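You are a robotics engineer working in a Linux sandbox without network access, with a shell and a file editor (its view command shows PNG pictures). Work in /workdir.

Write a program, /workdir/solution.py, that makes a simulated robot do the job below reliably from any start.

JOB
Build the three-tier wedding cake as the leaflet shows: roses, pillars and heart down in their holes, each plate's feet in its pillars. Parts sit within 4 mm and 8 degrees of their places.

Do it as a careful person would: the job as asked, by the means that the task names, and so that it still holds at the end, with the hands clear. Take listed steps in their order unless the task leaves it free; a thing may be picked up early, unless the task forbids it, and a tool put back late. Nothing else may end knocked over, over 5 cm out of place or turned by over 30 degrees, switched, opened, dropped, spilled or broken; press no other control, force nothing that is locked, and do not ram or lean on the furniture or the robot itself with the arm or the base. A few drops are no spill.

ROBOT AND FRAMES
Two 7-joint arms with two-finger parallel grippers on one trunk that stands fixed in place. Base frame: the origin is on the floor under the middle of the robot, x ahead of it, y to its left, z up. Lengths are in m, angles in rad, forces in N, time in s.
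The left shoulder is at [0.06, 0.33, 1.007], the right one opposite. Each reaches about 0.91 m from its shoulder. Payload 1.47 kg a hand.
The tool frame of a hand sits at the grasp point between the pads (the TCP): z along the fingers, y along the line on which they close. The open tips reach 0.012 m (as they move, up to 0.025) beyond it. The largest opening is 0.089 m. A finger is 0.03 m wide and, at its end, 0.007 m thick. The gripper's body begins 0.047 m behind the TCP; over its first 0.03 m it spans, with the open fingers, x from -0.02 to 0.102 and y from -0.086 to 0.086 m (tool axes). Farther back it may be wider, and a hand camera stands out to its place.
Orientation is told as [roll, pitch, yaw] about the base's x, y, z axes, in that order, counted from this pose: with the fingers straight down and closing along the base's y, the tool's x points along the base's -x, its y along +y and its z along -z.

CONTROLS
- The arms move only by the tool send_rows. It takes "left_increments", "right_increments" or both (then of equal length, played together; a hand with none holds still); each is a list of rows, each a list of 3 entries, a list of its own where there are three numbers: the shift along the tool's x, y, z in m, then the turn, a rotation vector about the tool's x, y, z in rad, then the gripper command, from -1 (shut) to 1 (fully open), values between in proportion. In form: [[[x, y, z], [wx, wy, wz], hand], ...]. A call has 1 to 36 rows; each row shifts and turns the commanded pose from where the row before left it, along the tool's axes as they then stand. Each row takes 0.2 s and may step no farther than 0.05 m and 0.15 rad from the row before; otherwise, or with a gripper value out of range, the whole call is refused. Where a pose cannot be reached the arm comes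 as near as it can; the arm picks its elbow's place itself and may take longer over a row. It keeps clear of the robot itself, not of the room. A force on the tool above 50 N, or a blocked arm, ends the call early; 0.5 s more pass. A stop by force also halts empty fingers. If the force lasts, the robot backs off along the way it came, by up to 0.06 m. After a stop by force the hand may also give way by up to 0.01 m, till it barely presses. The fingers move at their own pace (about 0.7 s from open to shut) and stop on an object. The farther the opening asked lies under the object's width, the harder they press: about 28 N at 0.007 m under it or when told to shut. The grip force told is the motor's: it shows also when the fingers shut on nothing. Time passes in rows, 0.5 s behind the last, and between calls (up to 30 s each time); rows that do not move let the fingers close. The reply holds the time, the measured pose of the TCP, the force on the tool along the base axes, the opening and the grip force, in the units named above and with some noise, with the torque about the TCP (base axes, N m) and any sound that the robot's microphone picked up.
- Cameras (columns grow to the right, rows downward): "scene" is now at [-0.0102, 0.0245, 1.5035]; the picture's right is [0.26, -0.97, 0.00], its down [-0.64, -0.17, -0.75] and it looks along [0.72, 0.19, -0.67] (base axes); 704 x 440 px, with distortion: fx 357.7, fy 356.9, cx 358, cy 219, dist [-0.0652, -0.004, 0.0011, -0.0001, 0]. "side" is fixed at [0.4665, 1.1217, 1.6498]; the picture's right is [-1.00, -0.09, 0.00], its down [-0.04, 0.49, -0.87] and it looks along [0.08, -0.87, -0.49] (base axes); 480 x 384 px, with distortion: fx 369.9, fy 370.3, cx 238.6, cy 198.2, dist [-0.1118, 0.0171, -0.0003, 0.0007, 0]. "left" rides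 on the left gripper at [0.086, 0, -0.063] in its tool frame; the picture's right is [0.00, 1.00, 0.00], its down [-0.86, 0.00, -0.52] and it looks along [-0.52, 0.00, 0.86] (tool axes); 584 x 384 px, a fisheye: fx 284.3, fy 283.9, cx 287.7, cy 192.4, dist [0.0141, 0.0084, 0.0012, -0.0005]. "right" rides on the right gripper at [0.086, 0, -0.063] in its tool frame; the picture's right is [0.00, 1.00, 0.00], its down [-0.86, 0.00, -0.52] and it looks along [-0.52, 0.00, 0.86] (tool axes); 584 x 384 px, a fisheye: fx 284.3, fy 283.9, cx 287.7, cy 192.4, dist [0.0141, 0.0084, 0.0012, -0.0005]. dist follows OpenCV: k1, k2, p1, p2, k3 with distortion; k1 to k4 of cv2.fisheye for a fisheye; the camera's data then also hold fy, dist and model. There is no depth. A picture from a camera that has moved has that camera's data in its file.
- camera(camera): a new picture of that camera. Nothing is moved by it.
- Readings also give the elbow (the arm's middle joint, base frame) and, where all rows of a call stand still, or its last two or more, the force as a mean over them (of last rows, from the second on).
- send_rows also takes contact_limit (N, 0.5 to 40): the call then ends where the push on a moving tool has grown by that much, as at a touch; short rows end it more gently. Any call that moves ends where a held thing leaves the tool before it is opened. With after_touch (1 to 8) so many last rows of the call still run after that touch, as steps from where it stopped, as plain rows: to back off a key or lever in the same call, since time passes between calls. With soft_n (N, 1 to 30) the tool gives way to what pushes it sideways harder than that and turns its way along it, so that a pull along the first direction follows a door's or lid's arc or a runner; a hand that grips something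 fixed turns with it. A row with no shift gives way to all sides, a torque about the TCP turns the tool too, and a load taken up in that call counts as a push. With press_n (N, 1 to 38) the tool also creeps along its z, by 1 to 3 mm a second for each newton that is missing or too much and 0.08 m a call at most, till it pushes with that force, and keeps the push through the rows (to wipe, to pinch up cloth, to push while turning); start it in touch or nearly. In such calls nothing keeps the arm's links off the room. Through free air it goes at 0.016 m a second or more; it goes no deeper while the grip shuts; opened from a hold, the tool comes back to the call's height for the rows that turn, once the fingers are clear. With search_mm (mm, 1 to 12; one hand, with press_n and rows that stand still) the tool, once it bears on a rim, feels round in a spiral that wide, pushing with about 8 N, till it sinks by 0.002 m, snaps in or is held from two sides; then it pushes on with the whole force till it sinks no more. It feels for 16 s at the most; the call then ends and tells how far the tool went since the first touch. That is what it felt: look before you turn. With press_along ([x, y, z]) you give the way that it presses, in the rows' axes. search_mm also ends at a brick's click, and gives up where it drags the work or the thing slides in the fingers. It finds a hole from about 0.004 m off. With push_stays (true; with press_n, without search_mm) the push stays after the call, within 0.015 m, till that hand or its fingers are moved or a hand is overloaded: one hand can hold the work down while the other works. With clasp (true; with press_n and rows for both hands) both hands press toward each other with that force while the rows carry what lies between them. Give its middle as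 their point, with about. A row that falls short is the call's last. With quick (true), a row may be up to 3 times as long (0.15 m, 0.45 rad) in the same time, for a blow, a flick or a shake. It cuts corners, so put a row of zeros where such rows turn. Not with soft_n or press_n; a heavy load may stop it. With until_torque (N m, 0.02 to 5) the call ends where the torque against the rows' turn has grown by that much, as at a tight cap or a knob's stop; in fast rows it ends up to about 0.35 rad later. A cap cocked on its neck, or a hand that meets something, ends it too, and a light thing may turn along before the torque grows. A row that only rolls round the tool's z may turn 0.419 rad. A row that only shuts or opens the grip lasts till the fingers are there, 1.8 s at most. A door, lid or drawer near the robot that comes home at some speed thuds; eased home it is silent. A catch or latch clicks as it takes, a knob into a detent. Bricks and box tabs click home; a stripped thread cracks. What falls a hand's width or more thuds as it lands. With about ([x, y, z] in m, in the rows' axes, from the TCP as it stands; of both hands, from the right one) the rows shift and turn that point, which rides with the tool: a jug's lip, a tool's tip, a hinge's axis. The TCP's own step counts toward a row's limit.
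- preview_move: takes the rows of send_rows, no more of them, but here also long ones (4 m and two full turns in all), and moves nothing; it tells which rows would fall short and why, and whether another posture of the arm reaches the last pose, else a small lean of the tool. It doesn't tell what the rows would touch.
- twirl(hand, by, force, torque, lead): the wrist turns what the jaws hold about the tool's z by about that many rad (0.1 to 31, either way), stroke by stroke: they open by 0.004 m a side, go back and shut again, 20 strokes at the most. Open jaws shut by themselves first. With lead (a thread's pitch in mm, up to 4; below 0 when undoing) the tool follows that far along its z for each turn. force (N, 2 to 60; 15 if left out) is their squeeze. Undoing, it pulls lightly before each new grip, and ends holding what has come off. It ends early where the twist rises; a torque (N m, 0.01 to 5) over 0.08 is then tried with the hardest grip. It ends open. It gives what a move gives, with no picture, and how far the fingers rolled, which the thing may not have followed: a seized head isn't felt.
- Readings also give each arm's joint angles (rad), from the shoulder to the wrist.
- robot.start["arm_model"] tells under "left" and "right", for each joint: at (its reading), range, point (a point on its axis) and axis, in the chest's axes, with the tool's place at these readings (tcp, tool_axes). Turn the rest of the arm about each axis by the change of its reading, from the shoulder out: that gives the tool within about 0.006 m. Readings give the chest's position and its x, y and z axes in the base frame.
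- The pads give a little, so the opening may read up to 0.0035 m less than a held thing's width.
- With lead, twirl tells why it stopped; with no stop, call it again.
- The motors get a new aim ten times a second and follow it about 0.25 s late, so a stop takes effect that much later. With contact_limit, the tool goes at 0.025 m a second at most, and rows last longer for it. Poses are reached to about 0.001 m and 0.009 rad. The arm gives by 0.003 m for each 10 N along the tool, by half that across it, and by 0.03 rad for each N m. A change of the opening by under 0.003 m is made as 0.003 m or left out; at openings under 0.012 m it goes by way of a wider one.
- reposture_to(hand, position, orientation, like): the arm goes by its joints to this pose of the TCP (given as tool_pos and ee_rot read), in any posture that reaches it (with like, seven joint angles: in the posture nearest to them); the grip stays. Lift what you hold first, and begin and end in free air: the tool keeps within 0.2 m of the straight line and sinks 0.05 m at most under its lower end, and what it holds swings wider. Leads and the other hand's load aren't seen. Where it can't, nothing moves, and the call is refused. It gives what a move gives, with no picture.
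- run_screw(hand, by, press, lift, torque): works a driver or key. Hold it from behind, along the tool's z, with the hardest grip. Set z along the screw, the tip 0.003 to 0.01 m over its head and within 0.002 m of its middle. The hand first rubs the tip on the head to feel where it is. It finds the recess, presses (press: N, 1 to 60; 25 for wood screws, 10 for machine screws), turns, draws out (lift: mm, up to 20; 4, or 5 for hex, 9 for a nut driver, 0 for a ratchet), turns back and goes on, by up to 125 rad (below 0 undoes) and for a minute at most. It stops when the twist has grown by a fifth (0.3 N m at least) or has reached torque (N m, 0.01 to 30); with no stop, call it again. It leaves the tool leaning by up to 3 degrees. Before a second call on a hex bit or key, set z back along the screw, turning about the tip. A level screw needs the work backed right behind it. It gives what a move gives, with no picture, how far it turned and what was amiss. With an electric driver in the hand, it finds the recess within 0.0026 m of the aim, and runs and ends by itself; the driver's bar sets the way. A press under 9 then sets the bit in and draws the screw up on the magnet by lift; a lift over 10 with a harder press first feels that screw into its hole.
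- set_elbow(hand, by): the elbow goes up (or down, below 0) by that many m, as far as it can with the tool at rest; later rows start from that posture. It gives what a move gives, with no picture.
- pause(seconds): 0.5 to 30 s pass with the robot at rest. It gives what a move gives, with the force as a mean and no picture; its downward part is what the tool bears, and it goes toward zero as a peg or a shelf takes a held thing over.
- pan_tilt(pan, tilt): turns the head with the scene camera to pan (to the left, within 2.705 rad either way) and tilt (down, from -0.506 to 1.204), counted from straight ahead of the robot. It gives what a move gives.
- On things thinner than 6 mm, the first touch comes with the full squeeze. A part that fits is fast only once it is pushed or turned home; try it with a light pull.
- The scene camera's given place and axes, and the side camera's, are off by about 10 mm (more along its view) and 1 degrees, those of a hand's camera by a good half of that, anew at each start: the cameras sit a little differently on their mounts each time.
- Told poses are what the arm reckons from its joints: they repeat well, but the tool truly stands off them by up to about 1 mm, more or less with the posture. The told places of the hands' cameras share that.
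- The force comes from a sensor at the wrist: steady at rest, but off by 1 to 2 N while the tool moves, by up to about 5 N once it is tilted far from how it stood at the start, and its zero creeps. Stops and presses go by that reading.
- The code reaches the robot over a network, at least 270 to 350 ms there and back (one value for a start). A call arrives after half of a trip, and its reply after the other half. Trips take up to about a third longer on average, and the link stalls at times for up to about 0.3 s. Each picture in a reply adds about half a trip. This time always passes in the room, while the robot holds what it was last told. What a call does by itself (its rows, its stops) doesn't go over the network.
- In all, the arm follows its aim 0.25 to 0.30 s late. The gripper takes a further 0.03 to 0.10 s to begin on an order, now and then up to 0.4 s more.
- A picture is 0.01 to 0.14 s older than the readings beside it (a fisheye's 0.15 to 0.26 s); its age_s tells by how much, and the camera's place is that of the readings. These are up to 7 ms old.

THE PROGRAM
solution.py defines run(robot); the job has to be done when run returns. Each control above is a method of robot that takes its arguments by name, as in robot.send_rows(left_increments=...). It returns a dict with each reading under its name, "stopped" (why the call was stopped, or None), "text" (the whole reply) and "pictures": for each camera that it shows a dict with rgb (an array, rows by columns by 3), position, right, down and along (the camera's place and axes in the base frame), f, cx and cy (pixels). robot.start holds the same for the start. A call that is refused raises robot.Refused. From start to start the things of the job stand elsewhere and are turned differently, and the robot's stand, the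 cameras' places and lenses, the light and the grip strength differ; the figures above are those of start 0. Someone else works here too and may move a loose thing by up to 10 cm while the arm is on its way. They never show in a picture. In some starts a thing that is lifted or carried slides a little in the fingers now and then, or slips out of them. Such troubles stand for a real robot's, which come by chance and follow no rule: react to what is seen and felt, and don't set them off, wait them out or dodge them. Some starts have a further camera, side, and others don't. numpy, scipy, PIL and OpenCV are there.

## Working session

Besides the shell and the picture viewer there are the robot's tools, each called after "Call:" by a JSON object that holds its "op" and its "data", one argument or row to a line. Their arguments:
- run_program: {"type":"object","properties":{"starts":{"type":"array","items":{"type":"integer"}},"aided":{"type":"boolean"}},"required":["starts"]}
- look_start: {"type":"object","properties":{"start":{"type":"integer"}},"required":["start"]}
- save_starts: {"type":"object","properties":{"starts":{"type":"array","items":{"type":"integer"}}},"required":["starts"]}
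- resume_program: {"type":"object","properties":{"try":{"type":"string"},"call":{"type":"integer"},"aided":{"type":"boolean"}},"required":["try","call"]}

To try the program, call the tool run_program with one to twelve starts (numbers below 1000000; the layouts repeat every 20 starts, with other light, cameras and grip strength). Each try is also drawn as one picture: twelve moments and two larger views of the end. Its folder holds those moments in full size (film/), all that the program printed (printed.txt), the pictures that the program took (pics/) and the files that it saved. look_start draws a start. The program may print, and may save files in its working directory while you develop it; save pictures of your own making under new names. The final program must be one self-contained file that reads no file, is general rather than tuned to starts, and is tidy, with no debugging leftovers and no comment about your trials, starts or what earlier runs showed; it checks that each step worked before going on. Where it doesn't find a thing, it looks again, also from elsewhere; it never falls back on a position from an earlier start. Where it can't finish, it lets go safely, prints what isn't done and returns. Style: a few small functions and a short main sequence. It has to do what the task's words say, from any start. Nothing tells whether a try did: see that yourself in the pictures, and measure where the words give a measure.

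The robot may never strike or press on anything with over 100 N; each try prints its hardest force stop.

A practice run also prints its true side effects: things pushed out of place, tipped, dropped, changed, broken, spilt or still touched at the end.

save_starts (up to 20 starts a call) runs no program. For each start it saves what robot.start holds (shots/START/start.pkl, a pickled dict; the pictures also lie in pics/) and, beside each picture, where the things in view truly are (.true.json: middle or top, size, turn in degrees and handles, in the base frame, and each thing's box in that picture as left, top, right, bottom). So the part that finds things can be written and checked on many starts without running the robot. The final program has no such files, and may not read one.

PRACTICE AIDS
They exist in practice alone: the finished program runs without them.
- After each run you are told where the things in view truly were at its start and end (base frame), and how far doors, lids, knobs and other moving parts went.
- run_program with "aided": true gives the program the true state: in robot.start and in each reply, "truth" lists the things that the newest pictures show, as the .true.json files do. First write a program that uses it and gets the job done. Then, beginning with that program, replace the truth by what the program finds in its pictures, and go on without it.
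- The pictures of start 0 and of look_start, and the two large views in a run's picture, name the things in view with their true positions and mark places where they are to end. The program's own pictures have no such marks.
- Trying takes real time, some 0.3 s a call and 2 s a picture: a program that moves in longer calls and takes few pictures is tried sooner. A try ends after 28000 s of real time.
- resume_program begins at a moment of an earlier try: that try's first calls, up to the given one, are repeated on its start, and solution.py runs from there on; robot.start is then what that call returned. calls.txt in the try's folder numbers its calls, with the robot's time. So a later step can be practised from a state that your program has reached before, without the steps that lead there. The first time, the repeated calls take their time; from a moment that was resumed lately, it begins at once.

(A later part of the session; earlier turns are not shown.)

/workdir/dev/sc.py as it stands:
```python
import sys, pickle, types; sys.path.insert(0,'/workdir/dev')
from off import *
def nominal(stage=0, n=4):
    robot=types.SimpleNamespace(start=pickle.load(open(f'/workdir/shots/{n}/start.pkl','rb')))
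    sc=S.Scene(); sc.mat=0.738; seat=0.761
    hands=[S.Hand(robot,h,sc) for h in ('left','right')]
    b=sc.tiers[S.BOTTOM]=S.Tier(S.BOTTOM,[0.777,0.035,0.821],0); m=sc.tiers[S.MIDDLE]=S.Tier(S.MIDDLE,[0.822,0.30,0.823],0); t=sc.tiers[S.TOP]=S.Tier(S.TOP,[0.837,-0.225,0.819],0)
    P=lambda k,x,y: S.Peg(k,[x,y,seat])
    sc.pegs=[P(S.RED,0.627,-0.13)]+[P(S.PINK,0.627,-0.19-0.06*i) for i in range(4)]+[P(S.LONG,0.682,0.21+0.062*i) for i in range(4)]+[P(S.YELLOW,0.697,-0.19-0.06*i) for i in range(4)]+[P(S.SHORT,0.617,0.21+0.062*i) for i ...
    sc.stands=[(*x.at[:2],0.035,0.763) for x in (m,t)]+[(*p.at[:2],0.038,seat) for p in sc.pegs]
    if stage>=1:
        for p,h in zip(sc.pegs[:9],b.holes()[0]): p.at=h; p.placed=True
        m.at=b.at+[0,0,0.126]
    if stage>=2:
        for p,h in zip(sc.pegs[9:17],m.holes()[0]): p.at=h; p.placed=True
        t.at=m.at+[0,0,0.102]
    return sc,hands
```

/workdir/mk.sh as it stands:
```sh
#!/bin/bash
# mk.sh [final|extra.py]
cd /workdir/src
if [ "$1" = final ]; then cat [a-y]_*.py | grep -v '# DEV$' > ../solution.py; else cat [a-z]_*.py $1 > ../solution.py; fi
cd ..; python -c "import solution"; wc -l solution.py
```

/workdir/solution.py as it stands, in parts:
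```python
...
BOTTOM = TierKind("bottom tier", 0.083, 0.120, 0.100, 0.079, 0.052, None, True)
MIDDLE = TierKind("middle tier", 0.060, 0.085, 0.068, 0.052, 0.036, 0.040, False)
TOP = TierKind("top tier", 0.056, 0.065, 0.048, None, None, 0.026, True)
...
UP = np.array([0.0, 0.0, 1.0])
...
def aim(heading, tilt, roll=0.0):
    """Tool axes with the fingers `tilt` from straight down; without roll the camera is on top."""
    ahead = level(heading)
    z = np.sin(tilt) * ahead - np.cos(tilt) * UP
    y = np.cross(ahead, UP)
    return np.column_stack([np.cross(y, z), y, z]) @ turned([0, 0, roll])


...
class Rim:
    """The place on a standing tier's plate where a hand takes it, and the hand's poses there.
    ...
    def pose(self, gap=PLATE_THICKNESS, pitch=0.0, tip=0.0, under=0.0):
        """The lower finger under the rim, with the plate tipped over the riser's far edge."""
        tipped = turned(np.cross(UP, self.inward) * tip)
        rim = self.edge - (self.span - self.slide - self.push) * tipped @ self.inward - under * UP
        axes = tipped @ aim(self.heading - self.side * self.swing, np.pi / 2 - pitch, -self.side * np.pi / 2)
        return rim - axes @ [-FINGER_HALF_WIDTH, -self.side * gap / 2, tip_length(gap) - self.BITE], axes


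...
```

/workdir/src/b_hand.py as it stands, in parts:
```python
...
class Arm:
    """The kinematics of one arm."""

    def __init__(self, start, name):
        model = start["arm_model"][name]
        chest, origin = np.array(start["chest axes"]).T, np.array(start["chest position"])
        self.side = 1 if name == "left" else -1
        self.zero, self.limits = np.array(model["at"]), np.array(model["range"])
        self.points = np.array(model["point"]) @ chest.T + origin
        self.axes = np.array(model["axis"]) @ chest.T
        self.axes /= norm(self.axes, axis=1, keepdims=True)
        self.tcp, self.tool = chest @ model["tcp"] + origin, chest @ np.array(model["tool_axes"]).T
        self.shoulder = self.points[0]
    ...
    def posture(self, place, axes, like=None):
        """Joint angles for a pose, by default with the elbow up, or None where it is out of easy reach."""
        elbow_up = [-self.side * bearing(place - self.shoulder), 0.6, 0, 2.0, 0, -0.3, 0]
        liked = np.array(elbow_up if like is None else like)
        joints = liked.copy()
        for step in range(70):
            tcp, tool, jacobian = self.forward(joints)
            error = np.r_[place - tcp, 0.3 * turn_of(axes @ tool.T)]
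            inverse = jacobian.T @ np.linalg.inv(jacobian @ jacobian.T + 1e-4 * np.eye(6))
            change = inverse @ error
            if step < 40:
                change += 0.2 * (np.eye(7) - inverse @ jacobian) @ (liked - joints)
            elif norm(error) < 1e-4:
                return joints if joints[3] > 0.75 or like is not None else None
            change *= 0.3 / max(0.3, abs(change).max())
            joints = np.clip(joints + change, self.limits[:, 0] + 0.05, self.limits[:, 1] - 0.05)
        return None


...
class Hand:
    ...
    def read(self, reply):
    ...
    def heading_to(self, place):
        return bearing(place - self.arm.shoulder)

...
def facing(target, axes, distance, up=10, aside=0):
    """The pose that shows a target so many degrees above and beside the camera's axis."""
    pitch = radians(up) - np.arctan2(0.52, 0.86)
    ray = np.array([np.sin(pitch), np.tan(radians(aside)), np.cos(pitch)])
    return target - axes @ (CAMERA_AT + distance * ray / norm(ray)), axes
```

```bash
cd /workdir; python - <<'E'
def sub(p,*pairs):
    s=open(p).read()
    for a,b in pairs:
        assert s.count(a)==1,(p,a,s.count(a)); s=s.replace(a,b)
    open(p,'w').write(s)
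sub('src/b_hand.py',
("change += 0.2 * (np.eye(7) - inverse @ jacobian) @ (liked - joints)","change += (np.eye(7) - inverse @ jacobian) @ (self.PULL * (liked - joints))"),
('''    """The kinematics of one arm."""
''','''    """The kinematics of one arm."""

    PULL = np.array([0.2, 0.2, 0.2, 0.2, 1.0, 0.2, 0.2])  # a rolled forearm brings the wrist near to turning over
'''))
E
./mk.sh; cat > dev/post.py <<'E'
import sys; sys.path.insert(0,'/workdir/dev')
from sc import *
from solution import *
np.set_printoptions(precision=2,suppress=True,linewidth=220)
sc,(L,R)=nominal(0)
P=lambda h,t,r=0: aim(radians(h),radians(t),radians(r))
poses=[('heart above',R,[0.7036,-0.1152,0.8527],P(-2,57)),('heart back',R,[0.643,-0.1152,0.88],P(-2,57)),('heart grip',R,[0.689,-0.11,0.806],P(-4,57)),('heart pre',R,[0.693,0.051,1.126],P(-2,57)),('heart put',R,[0.77,0.048,1.093],P(-2,57)),
('short pre',L,[0.713,-0.003,1.033],P(0,57)),('short pre14',L,[0.713,0.01,1.033],P(-14,57)),('long pick',L,[0.67,0.21,0.817],P(1,57)),('rest',R,[0.66,-0.47,0.938],P(-10,60)),('rest',L,[0.66,0.47,0.938],P(10,60))]
for x,y,h in ((0.60, 0.42, 0), (0.58, 0.29, 0), (0.57, 0.15, -10)): poses.append(('over',L,[x,y,0.97],P(h,57)))
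b=sc.tiers[BOTTOM]
for h in (L,R):
    poses.append(('circle',h,*facing(b.at,aim(h.heading_to(b.at),radians(55)),0.27,8,28*h.side)))
for h,k in ((L,MIDDLE),(R,TOP)):
    r=Rim(h,sc.tiers[k]); p,a=r.pose(r.GAP,r.STEEP,under=0.0015); poses.append(('pinch',h,p-0.027*r.beside+0.1*UP,a))
for n,h,p,a in poses:
    out=[]
    for w in (0.2,0.6,1.0,1.5):
        Arm.PULL[4]=w; out.append(str(h.arm.posture(np.array(p),a)))
    print(n.ljust(12),h.name[0],*out)
E
python dev/post.py
```

```text
1270 solution.py
heart above  r [ 0.94  0.79 -0.48  1.96  0.73 -0.44 -0.05] [ 1.08  0.84 -0.72  2.02  0.38 -0.38  0.4 ] [ 1.12  0.86 -0.79  2.03  0.25 -0.38  0.54] [ 1.13  0.87 -0.82  2.03  0.18 -0.37  0.63]
heart back   r [ 0.83  0.57 -0.21  2.12  0.97 -0.6  -0.36] [ 1.32  0.71 -0.85  2.25  0.44 -0.41  0.37] [ 1.36  0.74 -0.94  2.27  0.28 -0.4   0.55] [ 1.39  0.76 -0.98  2.27  0.19 -0.39  0.64]
heart grip   r [ 0.86  0.87 -0.32  1.91  0.87 -0.55 -0.15] [ 1.13  0.97 -0.72  2.01  0.45 -0.42  0.47] [ 1.17  1.   -0.8   2.03  0.3  -0.41  0.65] [ 1.2   1.02 -0.85  2.04  0.22 -0.4   0.76]
heart pre    r [ 1.26  0.54 -0.82  1.46 -0.41  0.52  0.99] [ 1.39  0.63 -1.03  1.47 -0.15  0.48  0.83] [ 1.41  0.65 -1.07  1.47 -0.09  0.48  0.8 ] [ 1.42  0.66 -1.08  1.47 -0.06  0.48  0.78]
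heart put    r [ 0.98  0.78 -0.68  1.15 -0.23  0.51  0.85] [ 1.03  0.8  -0.77  1.15 -0.11  0.5   0.79] [ 1.04  0.82 -0.8   1.16 -0.08  0.5   0.77] [ 1.05  0.82 -0.81  1.16 -0.05  0.5   0.76]
short pre    l [ 1.37  0.71 -1.05  1.72  0.04  0.16  0.7 ] [ 1.36  0.71 -1.04  1.72  0.02  0.16  0.71] [ 1.36  0.7  -1.04  1.72  0.01  0.16  0.72] [ 1.36  0.7  -1.04  1.72  0.01  0.16  0.72]
short pre14  l [ 1.07  0.49 -0.68  1.82  0.06 -0.04  0.31] [ 1.06  0.49 -0.68  1.82  0.03 -0.04  0.33] [ 1.06  0.49 -0.68  1.82  0.02 -0.04  0.34] [ 1.06  0.49 -0.68  1.82  0.01 -0.04  0.35]
long pick    l [ 0.43  0.69 -0.09  2.21  0.42 -0.75 -0.05] [ 0.54  0.69 -0.23  2.23  0.36 -0.72  0.07] [ 0.63  0.71 -0.34  2.23  0.3  -0.71  0.17] [ 0.71  0.73 -0.44  2.24  0.24 -0.7   0.27]
rest         r [-0.32  0.33  0.04  2.35 -0.15 -0.59  0.06] [-0.36  0.33  0.1   2.35 -0.13 -0.59  0.03] [-0.4   0.33  0.13  2.36 -0.11 -0.58  0.01] [-0.43  0.33  0.17  2.36 -0.09 -0.58 -0.02]
rest         l [-0.32  0.33  0.04  2.35 -0.15 -0.59  0.06] [-0.36  0.33  0.09  2.36 -0.13 -0.59  0.03] [-0.4   0.33  0.13  2.36 -0.11 -0.59  0.01] [-0.43  0.33  0.17  2.36 -0.09 -0.58 -0.02]
over         l [-0.35  0.07 -0.04  2.52 -0.71 -0.51  0.43] [-0.43  0.07  0.04  2.52 -0.7  -0.51  0.42] [-0.51  0.07  0.12  2.52 -0.7  -0.51  0.41] [-0.61  0.07  0.23  2.52 -0.68 -0.5   0.39]
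over         l [ 0.12 -0.04  0.08  2.66  0.35 -0.5  -0.2 ] [ 0.08 -0.04  0.11  2.66  0.35 -0.5  -0.2 ] [ 0.05 -0.04  0.14  2.66  0.35 -0.5  -0.2 ] [ 0.01 -0.04  0.18  2.66  0.34 -0.5  -0.19]
over         l [ 0.5   0.05  0.06  2.54  0.72 -0.52 -0.43] [ 0.56  0.05  0.    2.54  0.71 -0.52 -0.42] [ 0.62  0.05 -0.05  2.54  0.71 -0.51 -0.42] [ 0.69  0.05 -0.13  2.54  0.7  -0.51 -0.41]
circle       l [-0.26  0.5   0.37  2.11 -0.44 -0.38  0.09] [-0.35  0.51  0.51  2.13 -0.24 -0.36 -0.13] [-0.38  0.52  0.56  2.13 -0.17 -0.36 -0.22] [-0.4   0.53  0.59  2.14 -0.12 -0.36 -0.27]
circle       r [-0.15  0.57  0.39  2.   -0.35 -0.32  0.  ] [-0.2   0.58  0.48  2.01 -0.19 -0.32 -0.18] [-0.22  0.58  0.51  2.02 -0.13 -0.32 -0.24] [-0.23  0.58  0.53  2.02 -0.09 -0.31 -0.28]
pinch        l [-0.64  1.04  0.71  1.31  0.55  0.34  0.11] [-0.73  1.11  0.85  1.33  0.24  0.29  0.29] [-0.76  1.13  0.89  1.33  0.16  0.29  0.35] [-0.77  1.14  0.9   1.33  0.11  0.29  0.38]
pinch        r [-0.5   1.04  0.71  1.34  0.52  0.19  0.22] [-0.57  1.09  0.81  1.36  0.23  0.16  0.42] [-0.59  1.11  0.84  1.37  0.15  0.15  0.47] [-0.6   1.11  0.85  1.37  0.1   0.15  0.5 ]
```

```bash
cd /workdir && ls && cat mk.sh && wc -l src/* && cat src/a_model.py src/b_hand.py
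```

```text
dev
mk.sh
pics
runs
shots
solution.py
src
start0
#!/bin/bash
# mk.sh [final|extra.py]
cd /workdir/src
if [ "$1" = final ]; then cat [a-y]_*.py | grep -v '# DEV$' > ../solution.py; else cat [a-z]_*.py $1 > ../solution.py; fi
cd ..; python -c "import solution"; wc -l solution.py
  149 src/a_model.py
  250 src/b_hand.py
  297 src/c_sight.py
  278 src/d_work.py
  257 src/e_tier.py
   67 src/x1.py
   45 src/x2.py
   85 src/x3.py
   85 src/x4.py
   13 src/x5.py
   13 src/x6.py
   39 src/z_dev.py
 1578 total
"""Builds the three-tier wedding cake of the leaflet with two arms and their hand cameras."""
from collections import namedtuple
from contextlib import suppress
from itertools import combinations, permutations, product

import cv2
import numpy as np
from numpy import radians
from numpy.linalg import norm
from scipy.optimize import least_squares
from scipy.spatial.transform import Rotation

# ---------------------------------------------------------------- the kit

# A peg is anything that stands in a hole. Its heights count from the surface it stands on.
PegKind = namedtuple("PegKind", "name count radius height pin grip colour")
RED = PegKind("red rose", 1, 0.021, 0.028, 0.020, 0.031, "red")
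PINK = PegKind("pink rose", 4, 0.016, 0.021, 0.020, 0.029, "pink")
YELLOW = PegKind("yellow rose", 4, 0.0135, 0.017, 0.020, 0.029, "gold")
LONG = PegKind("long pillar", 4, 0.013, 0.066, 0.022, 0.056, "white")
SHORT = PegKind("short pillar", 4, 0.012, 0.046, 0.022, 0.036, "white")
HEART = PegKind("heart", 1, 0.025, 0.054, 0.020, 0.046, "gold")
PEG_KINDS = RED, PINK, YELLOW, HEART, LONG, SHORT

# Radii of the plate, the cake, the rings of rose holes and pillar holes, and the riser it waits on.
TierKind = namedtuple("TierKind", "name height plate cake roses pillars riser centre_hole")
BOTTOM = TierKind("bottom tier", 0.083, 0.120, 0.100, 0.079, 0.052, None, True)
MIDDLE = TierKind("middle tier", 0.060, 0.085, 0.068, 0.052, 0.036, 0.040, False)
TOP = TierKind("top tier", 0.056, 0.065, 0.048, None, None, 0.026, True)

HOLDER_HEIGHT = 0.023
RISER_HEIGHT = 0.025
PLATE_THICKNESS = 0.004
FOOT_LENGTH = 0.006
SOCKET_RADIUS = 0.007
USUAL_WORK_HEIGHT = 0.82  # only starts the search; the true height is measured

UP = np.array([0.0, 0.0, 1.0])
FINGERS_DOWN = np.diag([-1.0, 1.0, -1.0])


class Trouble(Exception):
    """A step did not work."""


def turned(vector):
    return Rotation.from_rotvec(vector).as_matrix()


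def turn_of(matrix):
    return Rotation.from_matrix(matrix).as_rotvec()


def level(angle):
    """The level unit vector at this angle from the base's x."""
    return np.array([np.cos(angle), np.sin(angle), 0.0])


def bearing(vector):
    return np.arctan2(vector[1], vector[0])


def nearest_turn(angle, period, near=0.0):
    return near + (angle - near + period / 2) % period - period / 2


def aim(heading, tilt, roll=0.0):
    """Tool axes with the fingers `tilt` from straight down; without roll the camera is on top."""
    ahead = level(heading)
    z = np.sin(tilt) * ahead - np.cos(tilt) * UP
    y = np.cross(ahead, UP)
    return np.column_stack([np.cross(y, z), y, z]) @ turned([0, 0, roll])


class Peg:
    """A peg that waits in its holder."""

    def __init__(self, kind, at):
        self.kind, self.at, self.yaw = kind, np.array(at, float), 0.0


class Tier:
    """`at` is the middle of the cake's top, `axes` its orientation, `pegs` what is in which hole."""

    def __init__(self, kind, at, yaw):
        self.kind, self.at, self.axes = kind, np.array(at, float), turned(yaw * UP)
        self.pegs, self.placed = {}, kind is BOTTOM

    def settle(self, seen):
        """Takes over the place and the yaw of a measured copy."""
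        self.at, self.axes = seen.at, turned(seen.yaw * UP)

    @property
    def yaw(self):
        return bearing(self.axes[:, 0])

    def ring(self, radius, phase):
        if radius is None:
            return []
        return [self.at + self.axes @ level(phase + i * np.pi / 2) * radius for i in range(4)]

    def rose_holes(self):
        return [self.at] * self.kind.centre_hole + self.ring(self.kind.roses, 0.0)

    def pillar_holes(self):
        return self.ring(self.kind.pillars, np.pi / 4)

    def holes(self):
        """The places of all holes, and which of them are the wide ones."""
        narrow, wide = self.rose_holes(), self.pillar_holes()
        return np.array(narrow + wide), np.arange(len(narrow + wide)) >= len(narrow)


class Scene:
    """What is known about the table: tiers, pegs and their stands."""

    def __init__(self):
        self.tiers, self.pegs, self.stands = {}, [], []
        self.mat = USUAL_WORK_HEIGHT - BOTTOM.height

    def is_placed(self, kind):
        return kind in self.tiers and self.tiers[kind].placed

    def left_over(self, kind):
        """How many pegs of this kind are not in the cake yet."""
        return kind.count - sum(list(tier.pegs.values()).count(kind) for tier in self.tiers.values())

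    def columns(self, without=None):
        """Everything as upright cylinders: rows of x, y, radius, top."""
        rows = [(0.0, 0.0, 9.0, self.mat)] + self.stands
        for tier in self.tiers.values():
            if tier is not without:
                x, y, z = tier.at
                rows.append((x, y, tier.kind.cake, z))
                rows.append((x, y, tier.kind.plate, z - tier.kind.height + 0.008))
                holes = tier.holes()[0]
                rows += [(*holes[number][:2], kind.radius, z + kind.height) for number, kind in tier.pegs.items()]
        rows += [(*peg.at[:2], peg.kind.radius, peg.at[2] + peg.kind.height)
                 for peg in self.pegs if peg is not without]
        return np.array(rows)

    def gaps(self, points, without=None):
        """How far these points stay from each thing."""
        columns = self.columns(without)
        aside = np.hypot(points[:, :1] - columns[:, 0], points[:, 1:2] - columns[:, 1]) - columns[:, 2]
        above = points[:, 2:] - columns[:, 3]
        return np.maximum(aside, above).min(axis=0)


# ---------------------------------------------------------------- the hands

CAMERA_AT = np.array([0.086, 0.0, -0.063])
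FINGER_HALF_WIDTH = 0.015
JOINT_STRIDES = (0.6, 0.7), (0.1, 0.2), (0.04, 0.1)  # shorter moves by the joints keep nearer to the straight way


def tip_length(gap):
    """How far the fingertips reach beyond the TCP."""
    return np.interp(gap, [0.0, 0.03, 0.06, 0.089], [0.024, 0.0245, 0.0205, 0.012])


def box_points(*spans):
    axes = [np.linspace(a, b, int(abs(b - a) / 0.014) + 2) for a, b in spans]
    return np.stack(np.meshgrid(*axes), axis=-1).reshape(-1, 3)


def gripper_points(gap):
    """Points that fill the gripper, its camera and the wrist, in the tool frame."""
    tip, pad, width = tip_length(gap), gap / 2, (-FINGER_HALF_WIDTH, FINGER_HALF_WIDTH)
    half = np.vstack([
        box_points(width, (pad, pad + 0.007), (tip - 0.013, tip)),
        box_points(width, (pad, pad + 0.015), (tip - 0.032, tip - 0.013)),
        box_points(width, (pad, pad + 0.030), (tip - 0.055, tip - 0.034)),
        box_points(width, (0.0, 0.056 + 0.34 * gap), (-0.056, -0.042)),
        box_points((-0.020, 0.020), (0.0, 0.052), (-0.077, -0.047)),
        box_points((-0.038, 0.038), (0.0, 0.045), (-0.230, -0.080)),
        box_points((-0.062, -0.038), (0.0, 0.018), (-0.120, -0.082)),
        box_points((0.040, 0.105), (0.0, 0.020), (-0.085, -0.050))])
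    return np.vstack([half, half * [1, -1, 1]])


class Arm:
    """The kinematics of one arm."""

    PULL = np.array([0.2, 0.2, 0.2, 0.2, 1.0, 0.2, 0.2])  # a rolled forearm brings the wrist near to turning over

    def __init__(self, start, name):
        model = start["arm_model"][name]
        chest, origin = np.array(start["chest axes"]).T, np.array(start["chest position"])
        self.side = 1 if name == "left" else -1
        self.zero, self.limits = np.array(model["at"]), np.array(model["range"])
        self.points = np.array(model["point"]) @ chest.T + origin
        self.axes = np.array(model["axis"]) @ chest.T
        self.axes /= norm(self.axes, axis=1, keepdims=True)
        self.tcp, self.tool = chest @ model["tcp"] + origin, chest @ np.array(model["tool_axes"]).T
        self.shoulder = self.points[0]

    def forward(self, joints):
        """The tool's place and axes, and the Jacobian."""
        rotation, shift, points, axes = np.eye(3), np.zeros(3), [], []
        steps = turned(self.axes * (joints - self.zero)[:, None])
        for point, axis, step in zip(self.points, self.axes, steps):
            points.append(rotation @ point + shift)
            axes.append(rotation @ axis)
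            shift, rotation = shift + rotation @ (point - step @ point), rotation @ step
        tcp, axes = rotation @ self.tcp + shift, np.array(axes)
        return tcp, rotation @ self.tool, np.vstack([np.cross(axes, tcp - points).T, 0.3 * axes.T])

    def posture(self, place, axes, like=None):
        """Joint angles for a pose, by default with the elbow up, or None where it is out of easy reach."""
        elbow_up = [-self.side * bearing(place - self.shoulder), 0.6, 0, 2.0, 0, -0.3, 0]
        liked = np.array(elbow_up if like is None else like)
        joints = liked.copy()
        for step in range(70):
            tcp, tool, jacobian = self.forward(joints)
            error = np.r_[place - tcp, 0.3 * turn_of(axes @ tool.T)]
            inverse = jacobian.T @ np.linalg.inv(jacobian @ jacobian.T + 1e-4 * np.eye(6))
            change = inverse @ error
            if step < 40:
                change += (np.eye(7) - inverse @ jacobian) @ (self.PULL * (liked - joints))
            elif norm(error) < 1e-4:
                return joints if joints[3] > 0.75 or like is not None else None
            change *= 0.3 / max(0.3, abs(change).max())
            joints = np.clip(joints + change, self.limits[:, 0] + 0.05, self.limits[:, 1] - 0.05)
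        return None


def between(first, second, step, turn):
    """Poses along the straight way from one pose to another, the last one included."""
    shift, twist = second[0] - first[0], turn_of(first[1].T @ second[1])
    count = int(max(norm(shift) / step, norm(twist) / turn)) + 1
    return [(first[0] + shift * part, first[1] @ turned(twist * part))
            for part in np.arange(1, count + 1) / count]


class Hand:
    """One arm with its gripper and camera. A pose is a pair of place and axes."""

    def __init__(self, robot, name, scene):
        self.robot, self.name, self.scene = robot, name, scene
        self.arm = Arm(robot.start, name)
        self.side = self.arm.side
        self.mount = np.zeros(6)  # the camera's shift and turn from where it is told to be
        self.offset = np.zeros(3)  # brings this arm's readings into the scene's frame
        self.white = np.zeros(3)  # the colour of icing in this camera
        self.calibrated = False
        self.load, self.load_points = None, np.zeros((0, 3))
        self.read(robot.start)
        self.goal, self.opening = self.pose, self.gap

    def read(self, reply):
        self.axes = Rotation.from_euler("xyz", reply[self.name + "_ee_rot"]).as_matrix() @ FINGERS_DOWN
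        self.place = self.offset + reply[self.name + "_tool_pos"]
        self.pose = self.place, self.axes
        self.gap = reply[self.name + "_finger_gap"]
        self.force = np.array(reply[self.name + "_force"])
        self.joints = np.array(reply[self.name + "_joint angles"])
        self.reply = reply  # DEV

    def follow(self, poses, **options):
        """Plays one row for each pose. Returns why the arm stopped early, if it did."""
        grip = float(np.clip(self.opening / 0.0445 - 1, -1, 1))
        for first in range(0, len(poses), 36):
            rows, begun = [], self.goal[0]
            for place, axes in poses[first:first + 36]:
                was_at, was = self.goal
                rows.append([(was.T @ (place - was_at)).tolist(), turn_of(was.T @ axes).tolist(), grip])
                self.goal = place, axes
            reply = self.robot.send_rows(**{self.name + "_increments": rows}, **options)
            self.read(reply)
            log(self.name, "rows", len(rows), "at", self.place, "err", (self.place - self.goal[0]) * 1e3, "q", self.joints.round(2), "F", self.force, "gap", self.gap, "t", reply["clock"], "G", reply[self.name + "_grasp_force"], reply["stopped"] or "")  # DEV
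            if reply["stopped"] and "row's line" in reply["stopped"]:
                line = self.goal[0] - begun
                self.goal = begun + line * (line @ (self.place - begun)) / (line @ line), self.goal[1]
            elif reply["stopped"]:
                self.goal = self.pose
            if reply["stopped"]:
                return reply["stopped"]
        return None

    def move(self, *poses, step=0.035, turn=0.12):
        """Goes straight from pose to pose and checks that it arrived."""
        way = [row for pair in zip((self.goal,) + poses, poses) for row in between(*pair, step, turn)]
        stopped = self.follow(way)
        if stopped or norm(self.place - poses[-1][0]) > 0.008:
            self.goal = self.pose
            raise Trouble(f"the {self.name} arm did not arrive ({stopped or 'out of reach'})")
        place, axes = self.goal  # rows are relative, so the goal is drawn to the readings lest it drift
        self.goal = (place + self.place) / 2, axes @ turned(turn_of(axes.T @ self.axes) / 2)

    def raised(self, height):
        return self.goal[0] + height * UP, self.goal[1]

    def set_gap(self, opening):
        if opening != self.opening:
            self.opening = opening
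            self.follow([self.goal])

    def release(self, opening):
        self.load, self.load_points = None, np.zeros((0, 3))
        self.set_gap(opening)

    def reposture(self, place, axes):
        """Goes to a pose by the joints, into the elbow-up posture."""
        joints = self.arm.posture(place, axes)
        if joints is None:
            raise Trouble(f"the {self.name} arm cannot reach there")
        angles = Rotation.from_matrix(axes @ FINGERS_DOWN).as_euler("xyz")
        reply = self.robot.reposture_to(hand=self.name, position=(place - self.offset).tolist(),
                                        orientation=angles.tolist(), like=joints.tolist())
        self.read(reply)
        self.goal = (place, axes) if norm(self.place - place) < 0.003 else self.pose
        log(self.name, "reposture", self.place, "err", (self.place - place) * 1e3, "q", self.joints.round(2), "dq", abs(self.joints - joints).max().round(2), "gap", self.gap, "t", self.reply["clock"], self.reply["stopped"] or "")  # DEV
        if reply["stopped"]:
            raise Trouble(f"the {self.name} arm was stopped ({reply['stopped']})")

    def gaps(self, pose, opening, without=None):
        points = np.vstack([gripper_points(opening), self.load_points])
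        return self.scene.gaps(pose[0] + points @ pose[1].T, without or self.load)

    def swept(self, first, second, stride):
        """The poses on a way by the joints, or None where it leaves the arm's reach."""
        stops = [self.arm.posture(*first, like=self.joints)]
        stops += [self.arm.posture(*pose) for pose in between(first, second, *stride)]
        if any(joints is None for joints in stops):
            return None
        return [self.arm.forward(joints)[:2] for a, b in zip(stops, stops[1:])
                for joints in np.linspace(a, b, int(abs(b - a).max() / 0.04) + 2)]

    def route(self, target, stride=None):
        """The lowest pair of poses over here and over the target between which the way is clear.

        The way is straight or, with a stride, one by the joints.
        """
        opening = max(self.opening, self.gap)
        wanted = np.minimum(0.015, np.minimum(*(self.gaps(p, opening) for p in (self.goal, target))) - 0.003)
        low, best = min(self.goal[0][2], target[0][2]), (np.inf, [self.goal, target])
        ways = [[self.goal, target]] + [
            [(np.r_[place[:2] - back * level(bearing(axes[:, 2]))[:2], max(place[2], low + rise)], axes)
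             for place, axes in (self.goal, target)]
            for rise, back in product(np.arange(0.03, 0.45, 0.035), (0.0, 0.06))]
        for first, second in ways:
            middle = self.swept(first, second, stride) if stride else between(first, second, 0.015, 0.1)
            if middle:
                poses = between(self.goal, first, 0.015, 1) + middle + between(second, target, 0.015, 1)
                shortfall = max((wanted - self.gaps(pose, opening)).max() for pose in poses)
                if shortfall <= 0:
                    return first, second
                best = min(best, (shortfall, [first, second]), key=lambda option: option[0])
        log("route falls short by", best[0])  # DEV
        return best[1]

    def travel(self, target):
        """Goes to a pose by the joints, so that the wrist never turns over on the way."""
        for stride in JOINT_STRIDES:
            first, second = self.route(target, stride)
            if norm(first[0] - self.goal[0]) > 0.001:
                self.move(first)
            with suppress(self.robot.Refused):
                for pose in between(first, second, *stride):
                    self.reposture(*pose)
                break
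            log("REFUSED reposture", stride)  # DEV
        else:
            self.carry(target)
        self.move(target)  # even where nothing is left to go, this lets the arm stop swaying

    def carry(self, target):
        """Goes to a pose slowly and without tilting what it holds."""
        self.move(*self.route(target), target, step=0.015, turn=0.05)

    def unfold(self):
        """Rolls the wrist to the middle of its range: the camera comes to the front."""
        self.move((self.goal[0], turned(-self.joints[6] * self.arm.axes[6]) @ self.goal[1]))

    def rest(self, back_out=0.0):
        """Goes to its own side of the table, clear of everything."""
        place = np.array([0.66, 0.47 * self.side, self.scene.mat + 0.2])
        if norm(self.place - place) > 0.02:
            if back_out:
                self.move((self.goal[0] - back_out * self.axes[:, 2], self.goal[1]), step=0.01)
            self.travel((place, aim(radians(10) * self.side, radians(60))))

    def heading_to(self, place):
        return bearing(place - self.arm.shoulder)

    def look(self):
        view = View(self.robot.camera(camera=self.name)["pictures"][self.name], self)
        keep(self, view)  # DEV
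        return view


def facing(target, axes, distance, up=10, aside=0):
    """The pose that shows a target so many degrees above and beside the camera's axis."""
    pitch = radians(up) - np.arctan2(0.52, 0.86)
    ray = np.array([np.sin(pitch), np.tan(radians(aside)), np.cos(pitch)])
    return target - axes @ (CAMERA_AT + distance * ray / norm(ray)), axes
```

```bash
cd /workdir && cat src/c_sight.py
```

```text
# ---------------------------------------------------------------- sight

class View:
    """A picture of a hand's fisheye camera."""

    def __init__(self, picture, hand):
        self.picture, self.hand, self.tool = picture, hand, hand.pose
        self.logs = np.log(picture["rgb"].astype(np.float32) + 4)
        self.told = Rotation.from_matrix(np.c_[picture["right"], picture["down"], picture["along"]]).as_matrix()

    def camera(self, mount=None):
        mount = self.hand.mount if mount is None else mount
        return self.hand.offset + self.picture["position"] + self.told @ mount[:3], self.told @ turned(mount[3:])

    def pixels(self, points, mount=None):
        origin, axes = self.camera(mount)
        local, picture = (points - origin) @ axes, self.picture
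        aside = np.hypot(local[..., 0], local[..., 1]) + 1e-9
        angle = np.arctan2(aside, local[..., 2])
        scale = angle * np.polyval(np.r_[picture["dist"][::-1], 1.0], angle ** 2) / aside
        return local[..., :2] * scale[..., None] * [picture["f"], picture["fy"]] + [picture["cx"], picture["cy"]]

    def colours(self, points):
        """Log colours at a grid of points, counted from the icing's; black outside the picture."""
        pixels = self.pixels(points).astype(np.float32)
        return cv2.remap(self.logs, pixels, None, cv2.INTER_LINEAR, borderValue=(1.4,) * 3) - self.hand.white


def grid(centre, half, cell, axes=np.eye(3)):
    """Points of a rectangle in the plane of the first two axes."""
    u, v = (np.arange(-int(h / cell), int(h / cell) + 1) * cell for h in np.broadcast_to(half, 2))
    return centre + u[:, None, None] * axes[:, 0] + v[None, :, None] * axes[:, 1]


def brightness(colours):
    return np.exp(colours.mean(axis=-1)).astype(np.float32)


def likeness(colours, name):
    """From 0 to 1: how much each point has the named colour."""
    red, gold, light = colours[..., 0] - colours[..., 1], colours[..., 1] - colours[..., 2], colours[..., 1]
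    limits = {"red": [(red - 0.7) / 0.2],
              "pink": [(red - 0.2) / 0.2, (0.8 - red) / 0.1, (0.05 - gold) / 0.1, (-0.85 - light) / 0.2],
              "petal": [(red - 0.2) / 0.25, (0.1 - gold) / 0.1],
              "gold": [(gold - 0.32) / 0.2],
              "white": [(light + 0.4) / 0.7, (0.1 - gold) / 0.06, (0.1 - red) / 0.06]}[name]
    return np.clip(np.min(limits, axis=0) + 0.5, 0, 1).astype(np.float32)


def ring_mean(image, inner, outer, cell):
    """At each point, the image's mean over a ring around it."""
    reach = int(outer / cell) + 1
    radius = np.hypot(*np.mgrid[-reach:reach + 1, -reach:reach + 1]) * cell
    kernel = np.clip(np.minimum(outer - radius, radius - inner if inner else cell) / cell + 0.5, 0, 1)
    return cv2.filter2D(image, -1, kernel / kernel.sum())


def peak(score, points):
    """The highest score and its place."""
    index = np.unravel_index(score.argmax(), score.shape)
    return score[index], points[index]


def dark_spots(view, points):
    """Round dark spots on icing within a grid of points: their places, and which are wide."""
    cell = norm(points[1, 0] - points[0, 0])
    image = brightness(view.colours(points))
    kernel = np.ones((int(0.02 / cell) | 1,) * 2)
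    ground = cv2.morphologyEx(cv2.GaussianBlur(image, (0, 0), 0.0005 / cell), cv2.MORPH_CLOSE, kernel)
    excess = 0.78 - image / ground
    count, labels, stats, _ = cv2.connectedComponentsWithStats((excess > 0).astype(np.uint8))
    places, wide = [], []
    for label in range(1, count):
        left, top, width, height, area = stats[label]
        window = np.s_[top:top + height, left:left + width]
        diameter = 2 * cell * np.sqrt(area / np.pi)
        if (0.004 < diameter < 0.02 and 0.6 < width / height < 1.6 and area > 0.62 * width * height
                and ground[window].min() > 0.45 * np.percentile(ground, 95)):
            weight = np.minimum(excess[window], 0.15) * (labels[window] == label)
            places.append(np.tensordot(weight, points[window], 2) / weight.sum())
            wide.append(diameter > 0.0108)
    return np.reshape(places, (-1, 3)), np.array(wide, bool)


def table_grid(height, cell):
    """Points over all that the arms can reach in front of the robot."""
    return grid(np.array([0.76, 0.0, height]), (0.26, 0.62), cell)


def search_tier(view, kind, points, near_yaw=0.0, needed=6):
    """Finds a tier by so many holes of its pattern, seen anywhere near the height of these points."""
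    places, wide = dark_spots(view, points)
    spots = places[:, 0] + 1j * places[:, 1]
    holes, wide_holes = Tier(kind, np.zeros(3), 0.0).holes()
    model = holes[:, 0] + 1j * holes[:, 1]
    best = needed - 1, None, None
    for first, second in permutations(spots[wide], 2):
        factor = (second - first) / (model[-1] - model[-2])
        centre = first - factor * model[-2]
        if 0.87 < abs(factor) < 1.15:
            hits = (abs(centre + factor * model[:, None] - spots).min(axis=1) < 0.004).sum()
            best = max(best, (hits, centre, factor), key=lambda item: item[0])
    _, centre, factor = best
    if centre is None:
        return None
    origin = view.camera()[0]
    seen = np.array([centre.real, centre.imag, points[0, 0, 2]])
    return Tier(kind, origin + (seen - origin) / abs(factor), nearest_turn(np.angle(factor), np.pi / 2, near_yaw))


def sight_holes(view, tier, within=0.006):
    """The tier's holes that show near where they are expected: (view, number, pixel) for each."""
    places, wide = dark_spots(view, grid(tier.at, tier.kind.cake + within, 0.0004, tier.axes))
    sightings = []
    for number, (hole, is_wide) in enumerate(zip(*tier.holes())):
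        away = norm(places - hole, axis=1) + (wide != is_wide)
        if len(away) and away.min() < within:
            sightings.append((view, number, view.pixels(places[away.argmin()])))
    return sightings


def shifted(tier, change):
    """A copy of the tier, shifted and turned by six numbers."""
    copy = Tier(tier.kind, tier.at + change[:3], 0.0)
    copy.axes = turned(change[3:]) @ tier.axes
    return copy


def misfit(tier, sightings, mount=None):
    holes = tier.holes()[0]
    return np.concatenate([view.pixels(holes[number], mount) - pixel for view, number, pixel in sightings])


def fit_tier(tier, sightings, freedom):
    """The tier's pose that fits the sightings; `freedom` is how unsure each of the six numbers is."""
    def errors(change):
        return np.r_[misfit(shifted(tier, change * freedom), sightings) / 0.4, change]

    return shifted(tier, least_squares(errors, np.zeros(6), loss="soft_l1").x * freedom)


def sight_fingertips(view):
    """The pixel of the middle of the shut fingers' front edge, seen against icing, and its place."""
    place, axes = view.tool
    tip, cell = place + axes @ [FINGER_HALF_WIDTH, 0, tip_length(0)], 0.0002
    points = grid(tip, (0.012, 0.006), cell, axes[:, [1, 2, 0]])
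    image = brightness(view.colours(points))
    dark = np.clip((np.percentile(image, 85) - image) / np.ptp(np.percentile(image, [15, 85])) * 2 - 0.5, 0, 1)
    across = dark[:, :12].mean(axis=1)
    middle = np.average(np.arange(len(across)), weights=across)
    length = dark[np.add.outer([-22, 14], np.arange(9)).ravel() + int(middle)].mean(axis=0).sum()
    return view.pixels(points[0, 0] + cell * (middle * axes[:, 1] + (length - 0.5) * axes[:, 2])), tip


def fit_mount(hand, tier, sightings, fingertips=None):
    """Fits the camera's mounting together with the pose of the level tier that it saw."""
    def errors(x):
        holes = misfit(shifted(tier, np.r_[x[6:9], 0, 0, x[9]]), sightings, x[:6])
        if fingertips is None:
            return holes
        view, pixel, tip = fingertips
        return np.r_[holes, np.tile(view.pixels(tip, x[:6]) - pixel, 40)]

    fit = least_squares(errors, np.r_[hand.mount, np.zeros(4)], loss="soft_l1", x_scale=0.001)
    hand.mount = fit.x[:6]
    log(hand.name, "mount", hand.mount * 1e3, "n", len(sightings), "rms", np.sqrt(np.mean(fit.fun ** 2)))  # DEV
    return shifted(tier, np.r_[fit.x[6:9], 0, 0, fit.x[9]])


def mark_height(kind):
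    """The height at which a peg is looked for."""
    return kind.height * (1.0 if kind.colour == "white" else 0.75 if kind is HEART else 0.6)


def heart_score(view, points):
    """How well the heart, facing the robot, shows: gold within its outline and none around it."""
    across, score = np.arange(-24, 25) * norm(points[1, 0] - points[0, 0]), 0.0
    for rise, half_width in ((-0.020, 0.012), (0.0, 0.022), (0.034, 0.0)):
        inside, outside = abs(across) < half_width, abs(across) > 1.3 * half_width
        kernel = inside / max(1, inside.sum()) - 0.7 * outside / outside.sum()
        score = score + cv2.filter2D(likeness(view.colours(points + rise * UP), "gold"), -1, kernel[None]) / 2
    return cv2.blur(score, (7, 1))


def peg_score(view, kind, points):
    """Up to 1: how well a standing peg of this kind shows at each point."""
    if kind is HEART:
        return heart_score(view, points)
    cell, radius = norm(points[1, 0] - points[0, 0]), kind.radius
    image = likeness(view.colours(points), kind.colour)
    if kind.colour == "white":
        dark = ring_mean(image, 0, 0.006, cell) + ring_mean(image, radius + 0.001, radius + 0.004, cell)
        return ring_mean(image, 0.0075, radius - 0.001, cell) - dark / 2
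    return ring_mean(image, 0, 0.85 * radius, cell) - ring_mean(image, 1.25 * radius, 1.7 * radius, cell)


def search_pegs(views, kind, seat, count, taken):
    """Up to `count` standing pegs that two views agree on, away from the (place, radius) pairs taken."""
    points = table_grid(seat + mark_height(kind), 0.0015)
    score = np.sort([peg_score(view, kind, points) for view in views], axis=0)[-2]
    found = []
    for _ in range(count):
        for place, radius in taken + [(peg.at, 0.02) for peg in found]:
            score[norm(points[..., :2] - place[:2], axis=-1) < radius + 0.01] = 0
        value, place = peak(score, points)
        log("search", kind.name, value, place)  # DEV
        if value > 0.35:
            found.append(Peg(kind, np.r_[place[:2], seat]))
    return found


def circle_score(view, points, radii):
    """Up to 1: how well edges run along circles of these radii around each point."""
    cell = norm(points[1, 0] - points[0, 0])
    image = cv2.GaussianBlur(view.colours(points).mean(axis=-1).astype(np.float32), (0, 0), 0.0005 / cell)
    slope = np.tensordot([1, 1j], np.gradient(image, cell), 1)
    edges = slope ** 2 / (abs(slope) ** 2 + 35.0 ** 2)
    reach = int(max(radii) / cell) + 4
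    around = np.tensordot([1, 1j], np.mgrid[-reach:reach + 1, -reach:reach + 1], 1) * cell
    rings = [np.exp(-((abs(around) - radius) / 0.0004) ** 2) for radius in radii]
    kernel = np.mean([ring / ring.sum() for ring in rings], axis=0) * np.exp(2j * np.angle(around))
    return sum(cv2.filter2D(part(edges).copy(), -1, part(kernel).copy()) for part in (np.real, np.imag))


def socket_score(view, kind, points):
    """How well a pillar's top with its socket shows at each point."""
    return circle_score(view, points, (SOCKET_RADIUS - 0.001, SOCKET_RADIUS, kind.radius - 0.0003))


def centre_peg(view, kind, near):
    """The exact place and yaw of a peg seen from above, or None if it doesn't stand there."""
    height, cell = mark_height(kind), 0.0002
    points = grid(near + height * UP, kind.radius + 0.016, cell)
    away = norm(points[..., :2] - near[:2], axis=-1)
    if kind.colour == "white":
        value, place = peak(socket_score(view, kind, points) * (away < 0.012), points)
        log("socket", value, (place - height * UP - near) * 1e3)  # DEV
        return (place - height * UP, 0.0) if value > 0.42 else None
    image = likeness(view.colours(points), "gold" if kind.colour == "gold" else "petal")
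    outlines = cv2.findContours((cv2.blur(image, (5, 5)) > 0.5).astype(np.uint8),
                                cv2.RETR_EXTERNAL, cv2.CHAIN_APPROX_SIMPLE)[0]
    mask = np.zeros(image.shape, np.uint8)
    cv2.drawContours(mask, sorted(outlines, key=cv2.contourArea)[-1:], -1, 1, cv2.FILLED)
    spots = points[mask > 0] - height * UP
    share = len(spots) * cell ** 2 / (np.pi * kind.radius ** 2)
    log("blob", kind.name, share, (spots.mean(axis=0) - near) * 1e3 if len(spots) else "")  # DEV
    if kind is HEART:
        return centre_heart(spots) if 0.12 < share < 0.45 else None
    return (spots.mean(axis=0) - kind.radius * ROSE_BULGE, 0.0) if 0.55 < share < 1.25 else None


ROSE_BULGE = np.array([0.0, 0.1, 0.0])  # a bloom's outline is lopsided by this share of its radius


def centre_heart(spots):
    """The heart's place and the way it faces, from the points of its two lobes."""
    lobes = spots[norm(spots - spots.mean(axis=0), axis=1) > 0.012]
    middle = lobes.mean(axis=0)
    wide = np.linalg.svd(lobes - middle, full_matrices=False)[2][0]
    middle += wide * np.percentile((lobes - middle) @ wide, [2, 98]).mean()
    return middle, nearest_turn(bearing(wide) + np.pi / 2, np.pi)


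def lone_holes(view, height):
    """The narrow holes at this height that have nothing but icing around them."""
    places, wide = dark_spots(view, table_grid(height, 0.001))
    for place in places[~wide]:
        points = grid(place, 0.036, 0.001)
        around = abs(norm(points - place, axis=-1) - 0.023) < 0.013
        if (likeness(view.colours(points), "white")[around] > 0.3).mean() > 0.97:
            yield place


def search_top_tier(views, height, others):
    """Finds the top tier by its single hole, which two views have to agree on."""
    found = [place for view in views for place in lone_holes(view, height)
             if all(norm((place - other.at)[:2]) > other.kind.cake + 0.02 for other in others)]
    pair = min(combinations(found, 2), key=lambda pair: norm(pair[0] - pair[1]), default=None)
    if pair is None or norm(pair[0] - pair[1]) > 0.005:
        return None
    return Tier(TOP, np.mean(pair, axis=0), others[0].yaw)


def garland_yaw(view, tier):
    """A tier's yaw from the eight swags of its garland: the one nearest to the yaw known so far."""
    origin = tier.axes.T @ (view.camera()[0] - tier.at)
    angles = bearing(origin) + radians(np.arange(-45, 45, 0.5))
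    depths = np.arange(0.005, 0.034, 0.0003)
    around = np.array([level(angle) for angle in angles]) * (tier.kind.cake + 0.001)
    colours = view.colours(tier.at + (around[:, None] - depths[:, None] * UP) @ tier.axes.T)
    gold = np.clip(colours[..., 1] - colours[..., 2] - 0.1, 0, None) ** 2 + 1e-9
    sag = gold @ depths / gold.sum(axis=1)
    wave = np.mean(-(sag - np.polyval(np.polyfit(angles, sag, 0), angles)) * np.exp(8j * angles))
    log("garland", abs(wave), np.degrees(np.angle(wave) / 8))  # DEV
    return tier.yaw + (np.angle(wave) / 8 if abs(wave) > 0.001 else 0.0)
```

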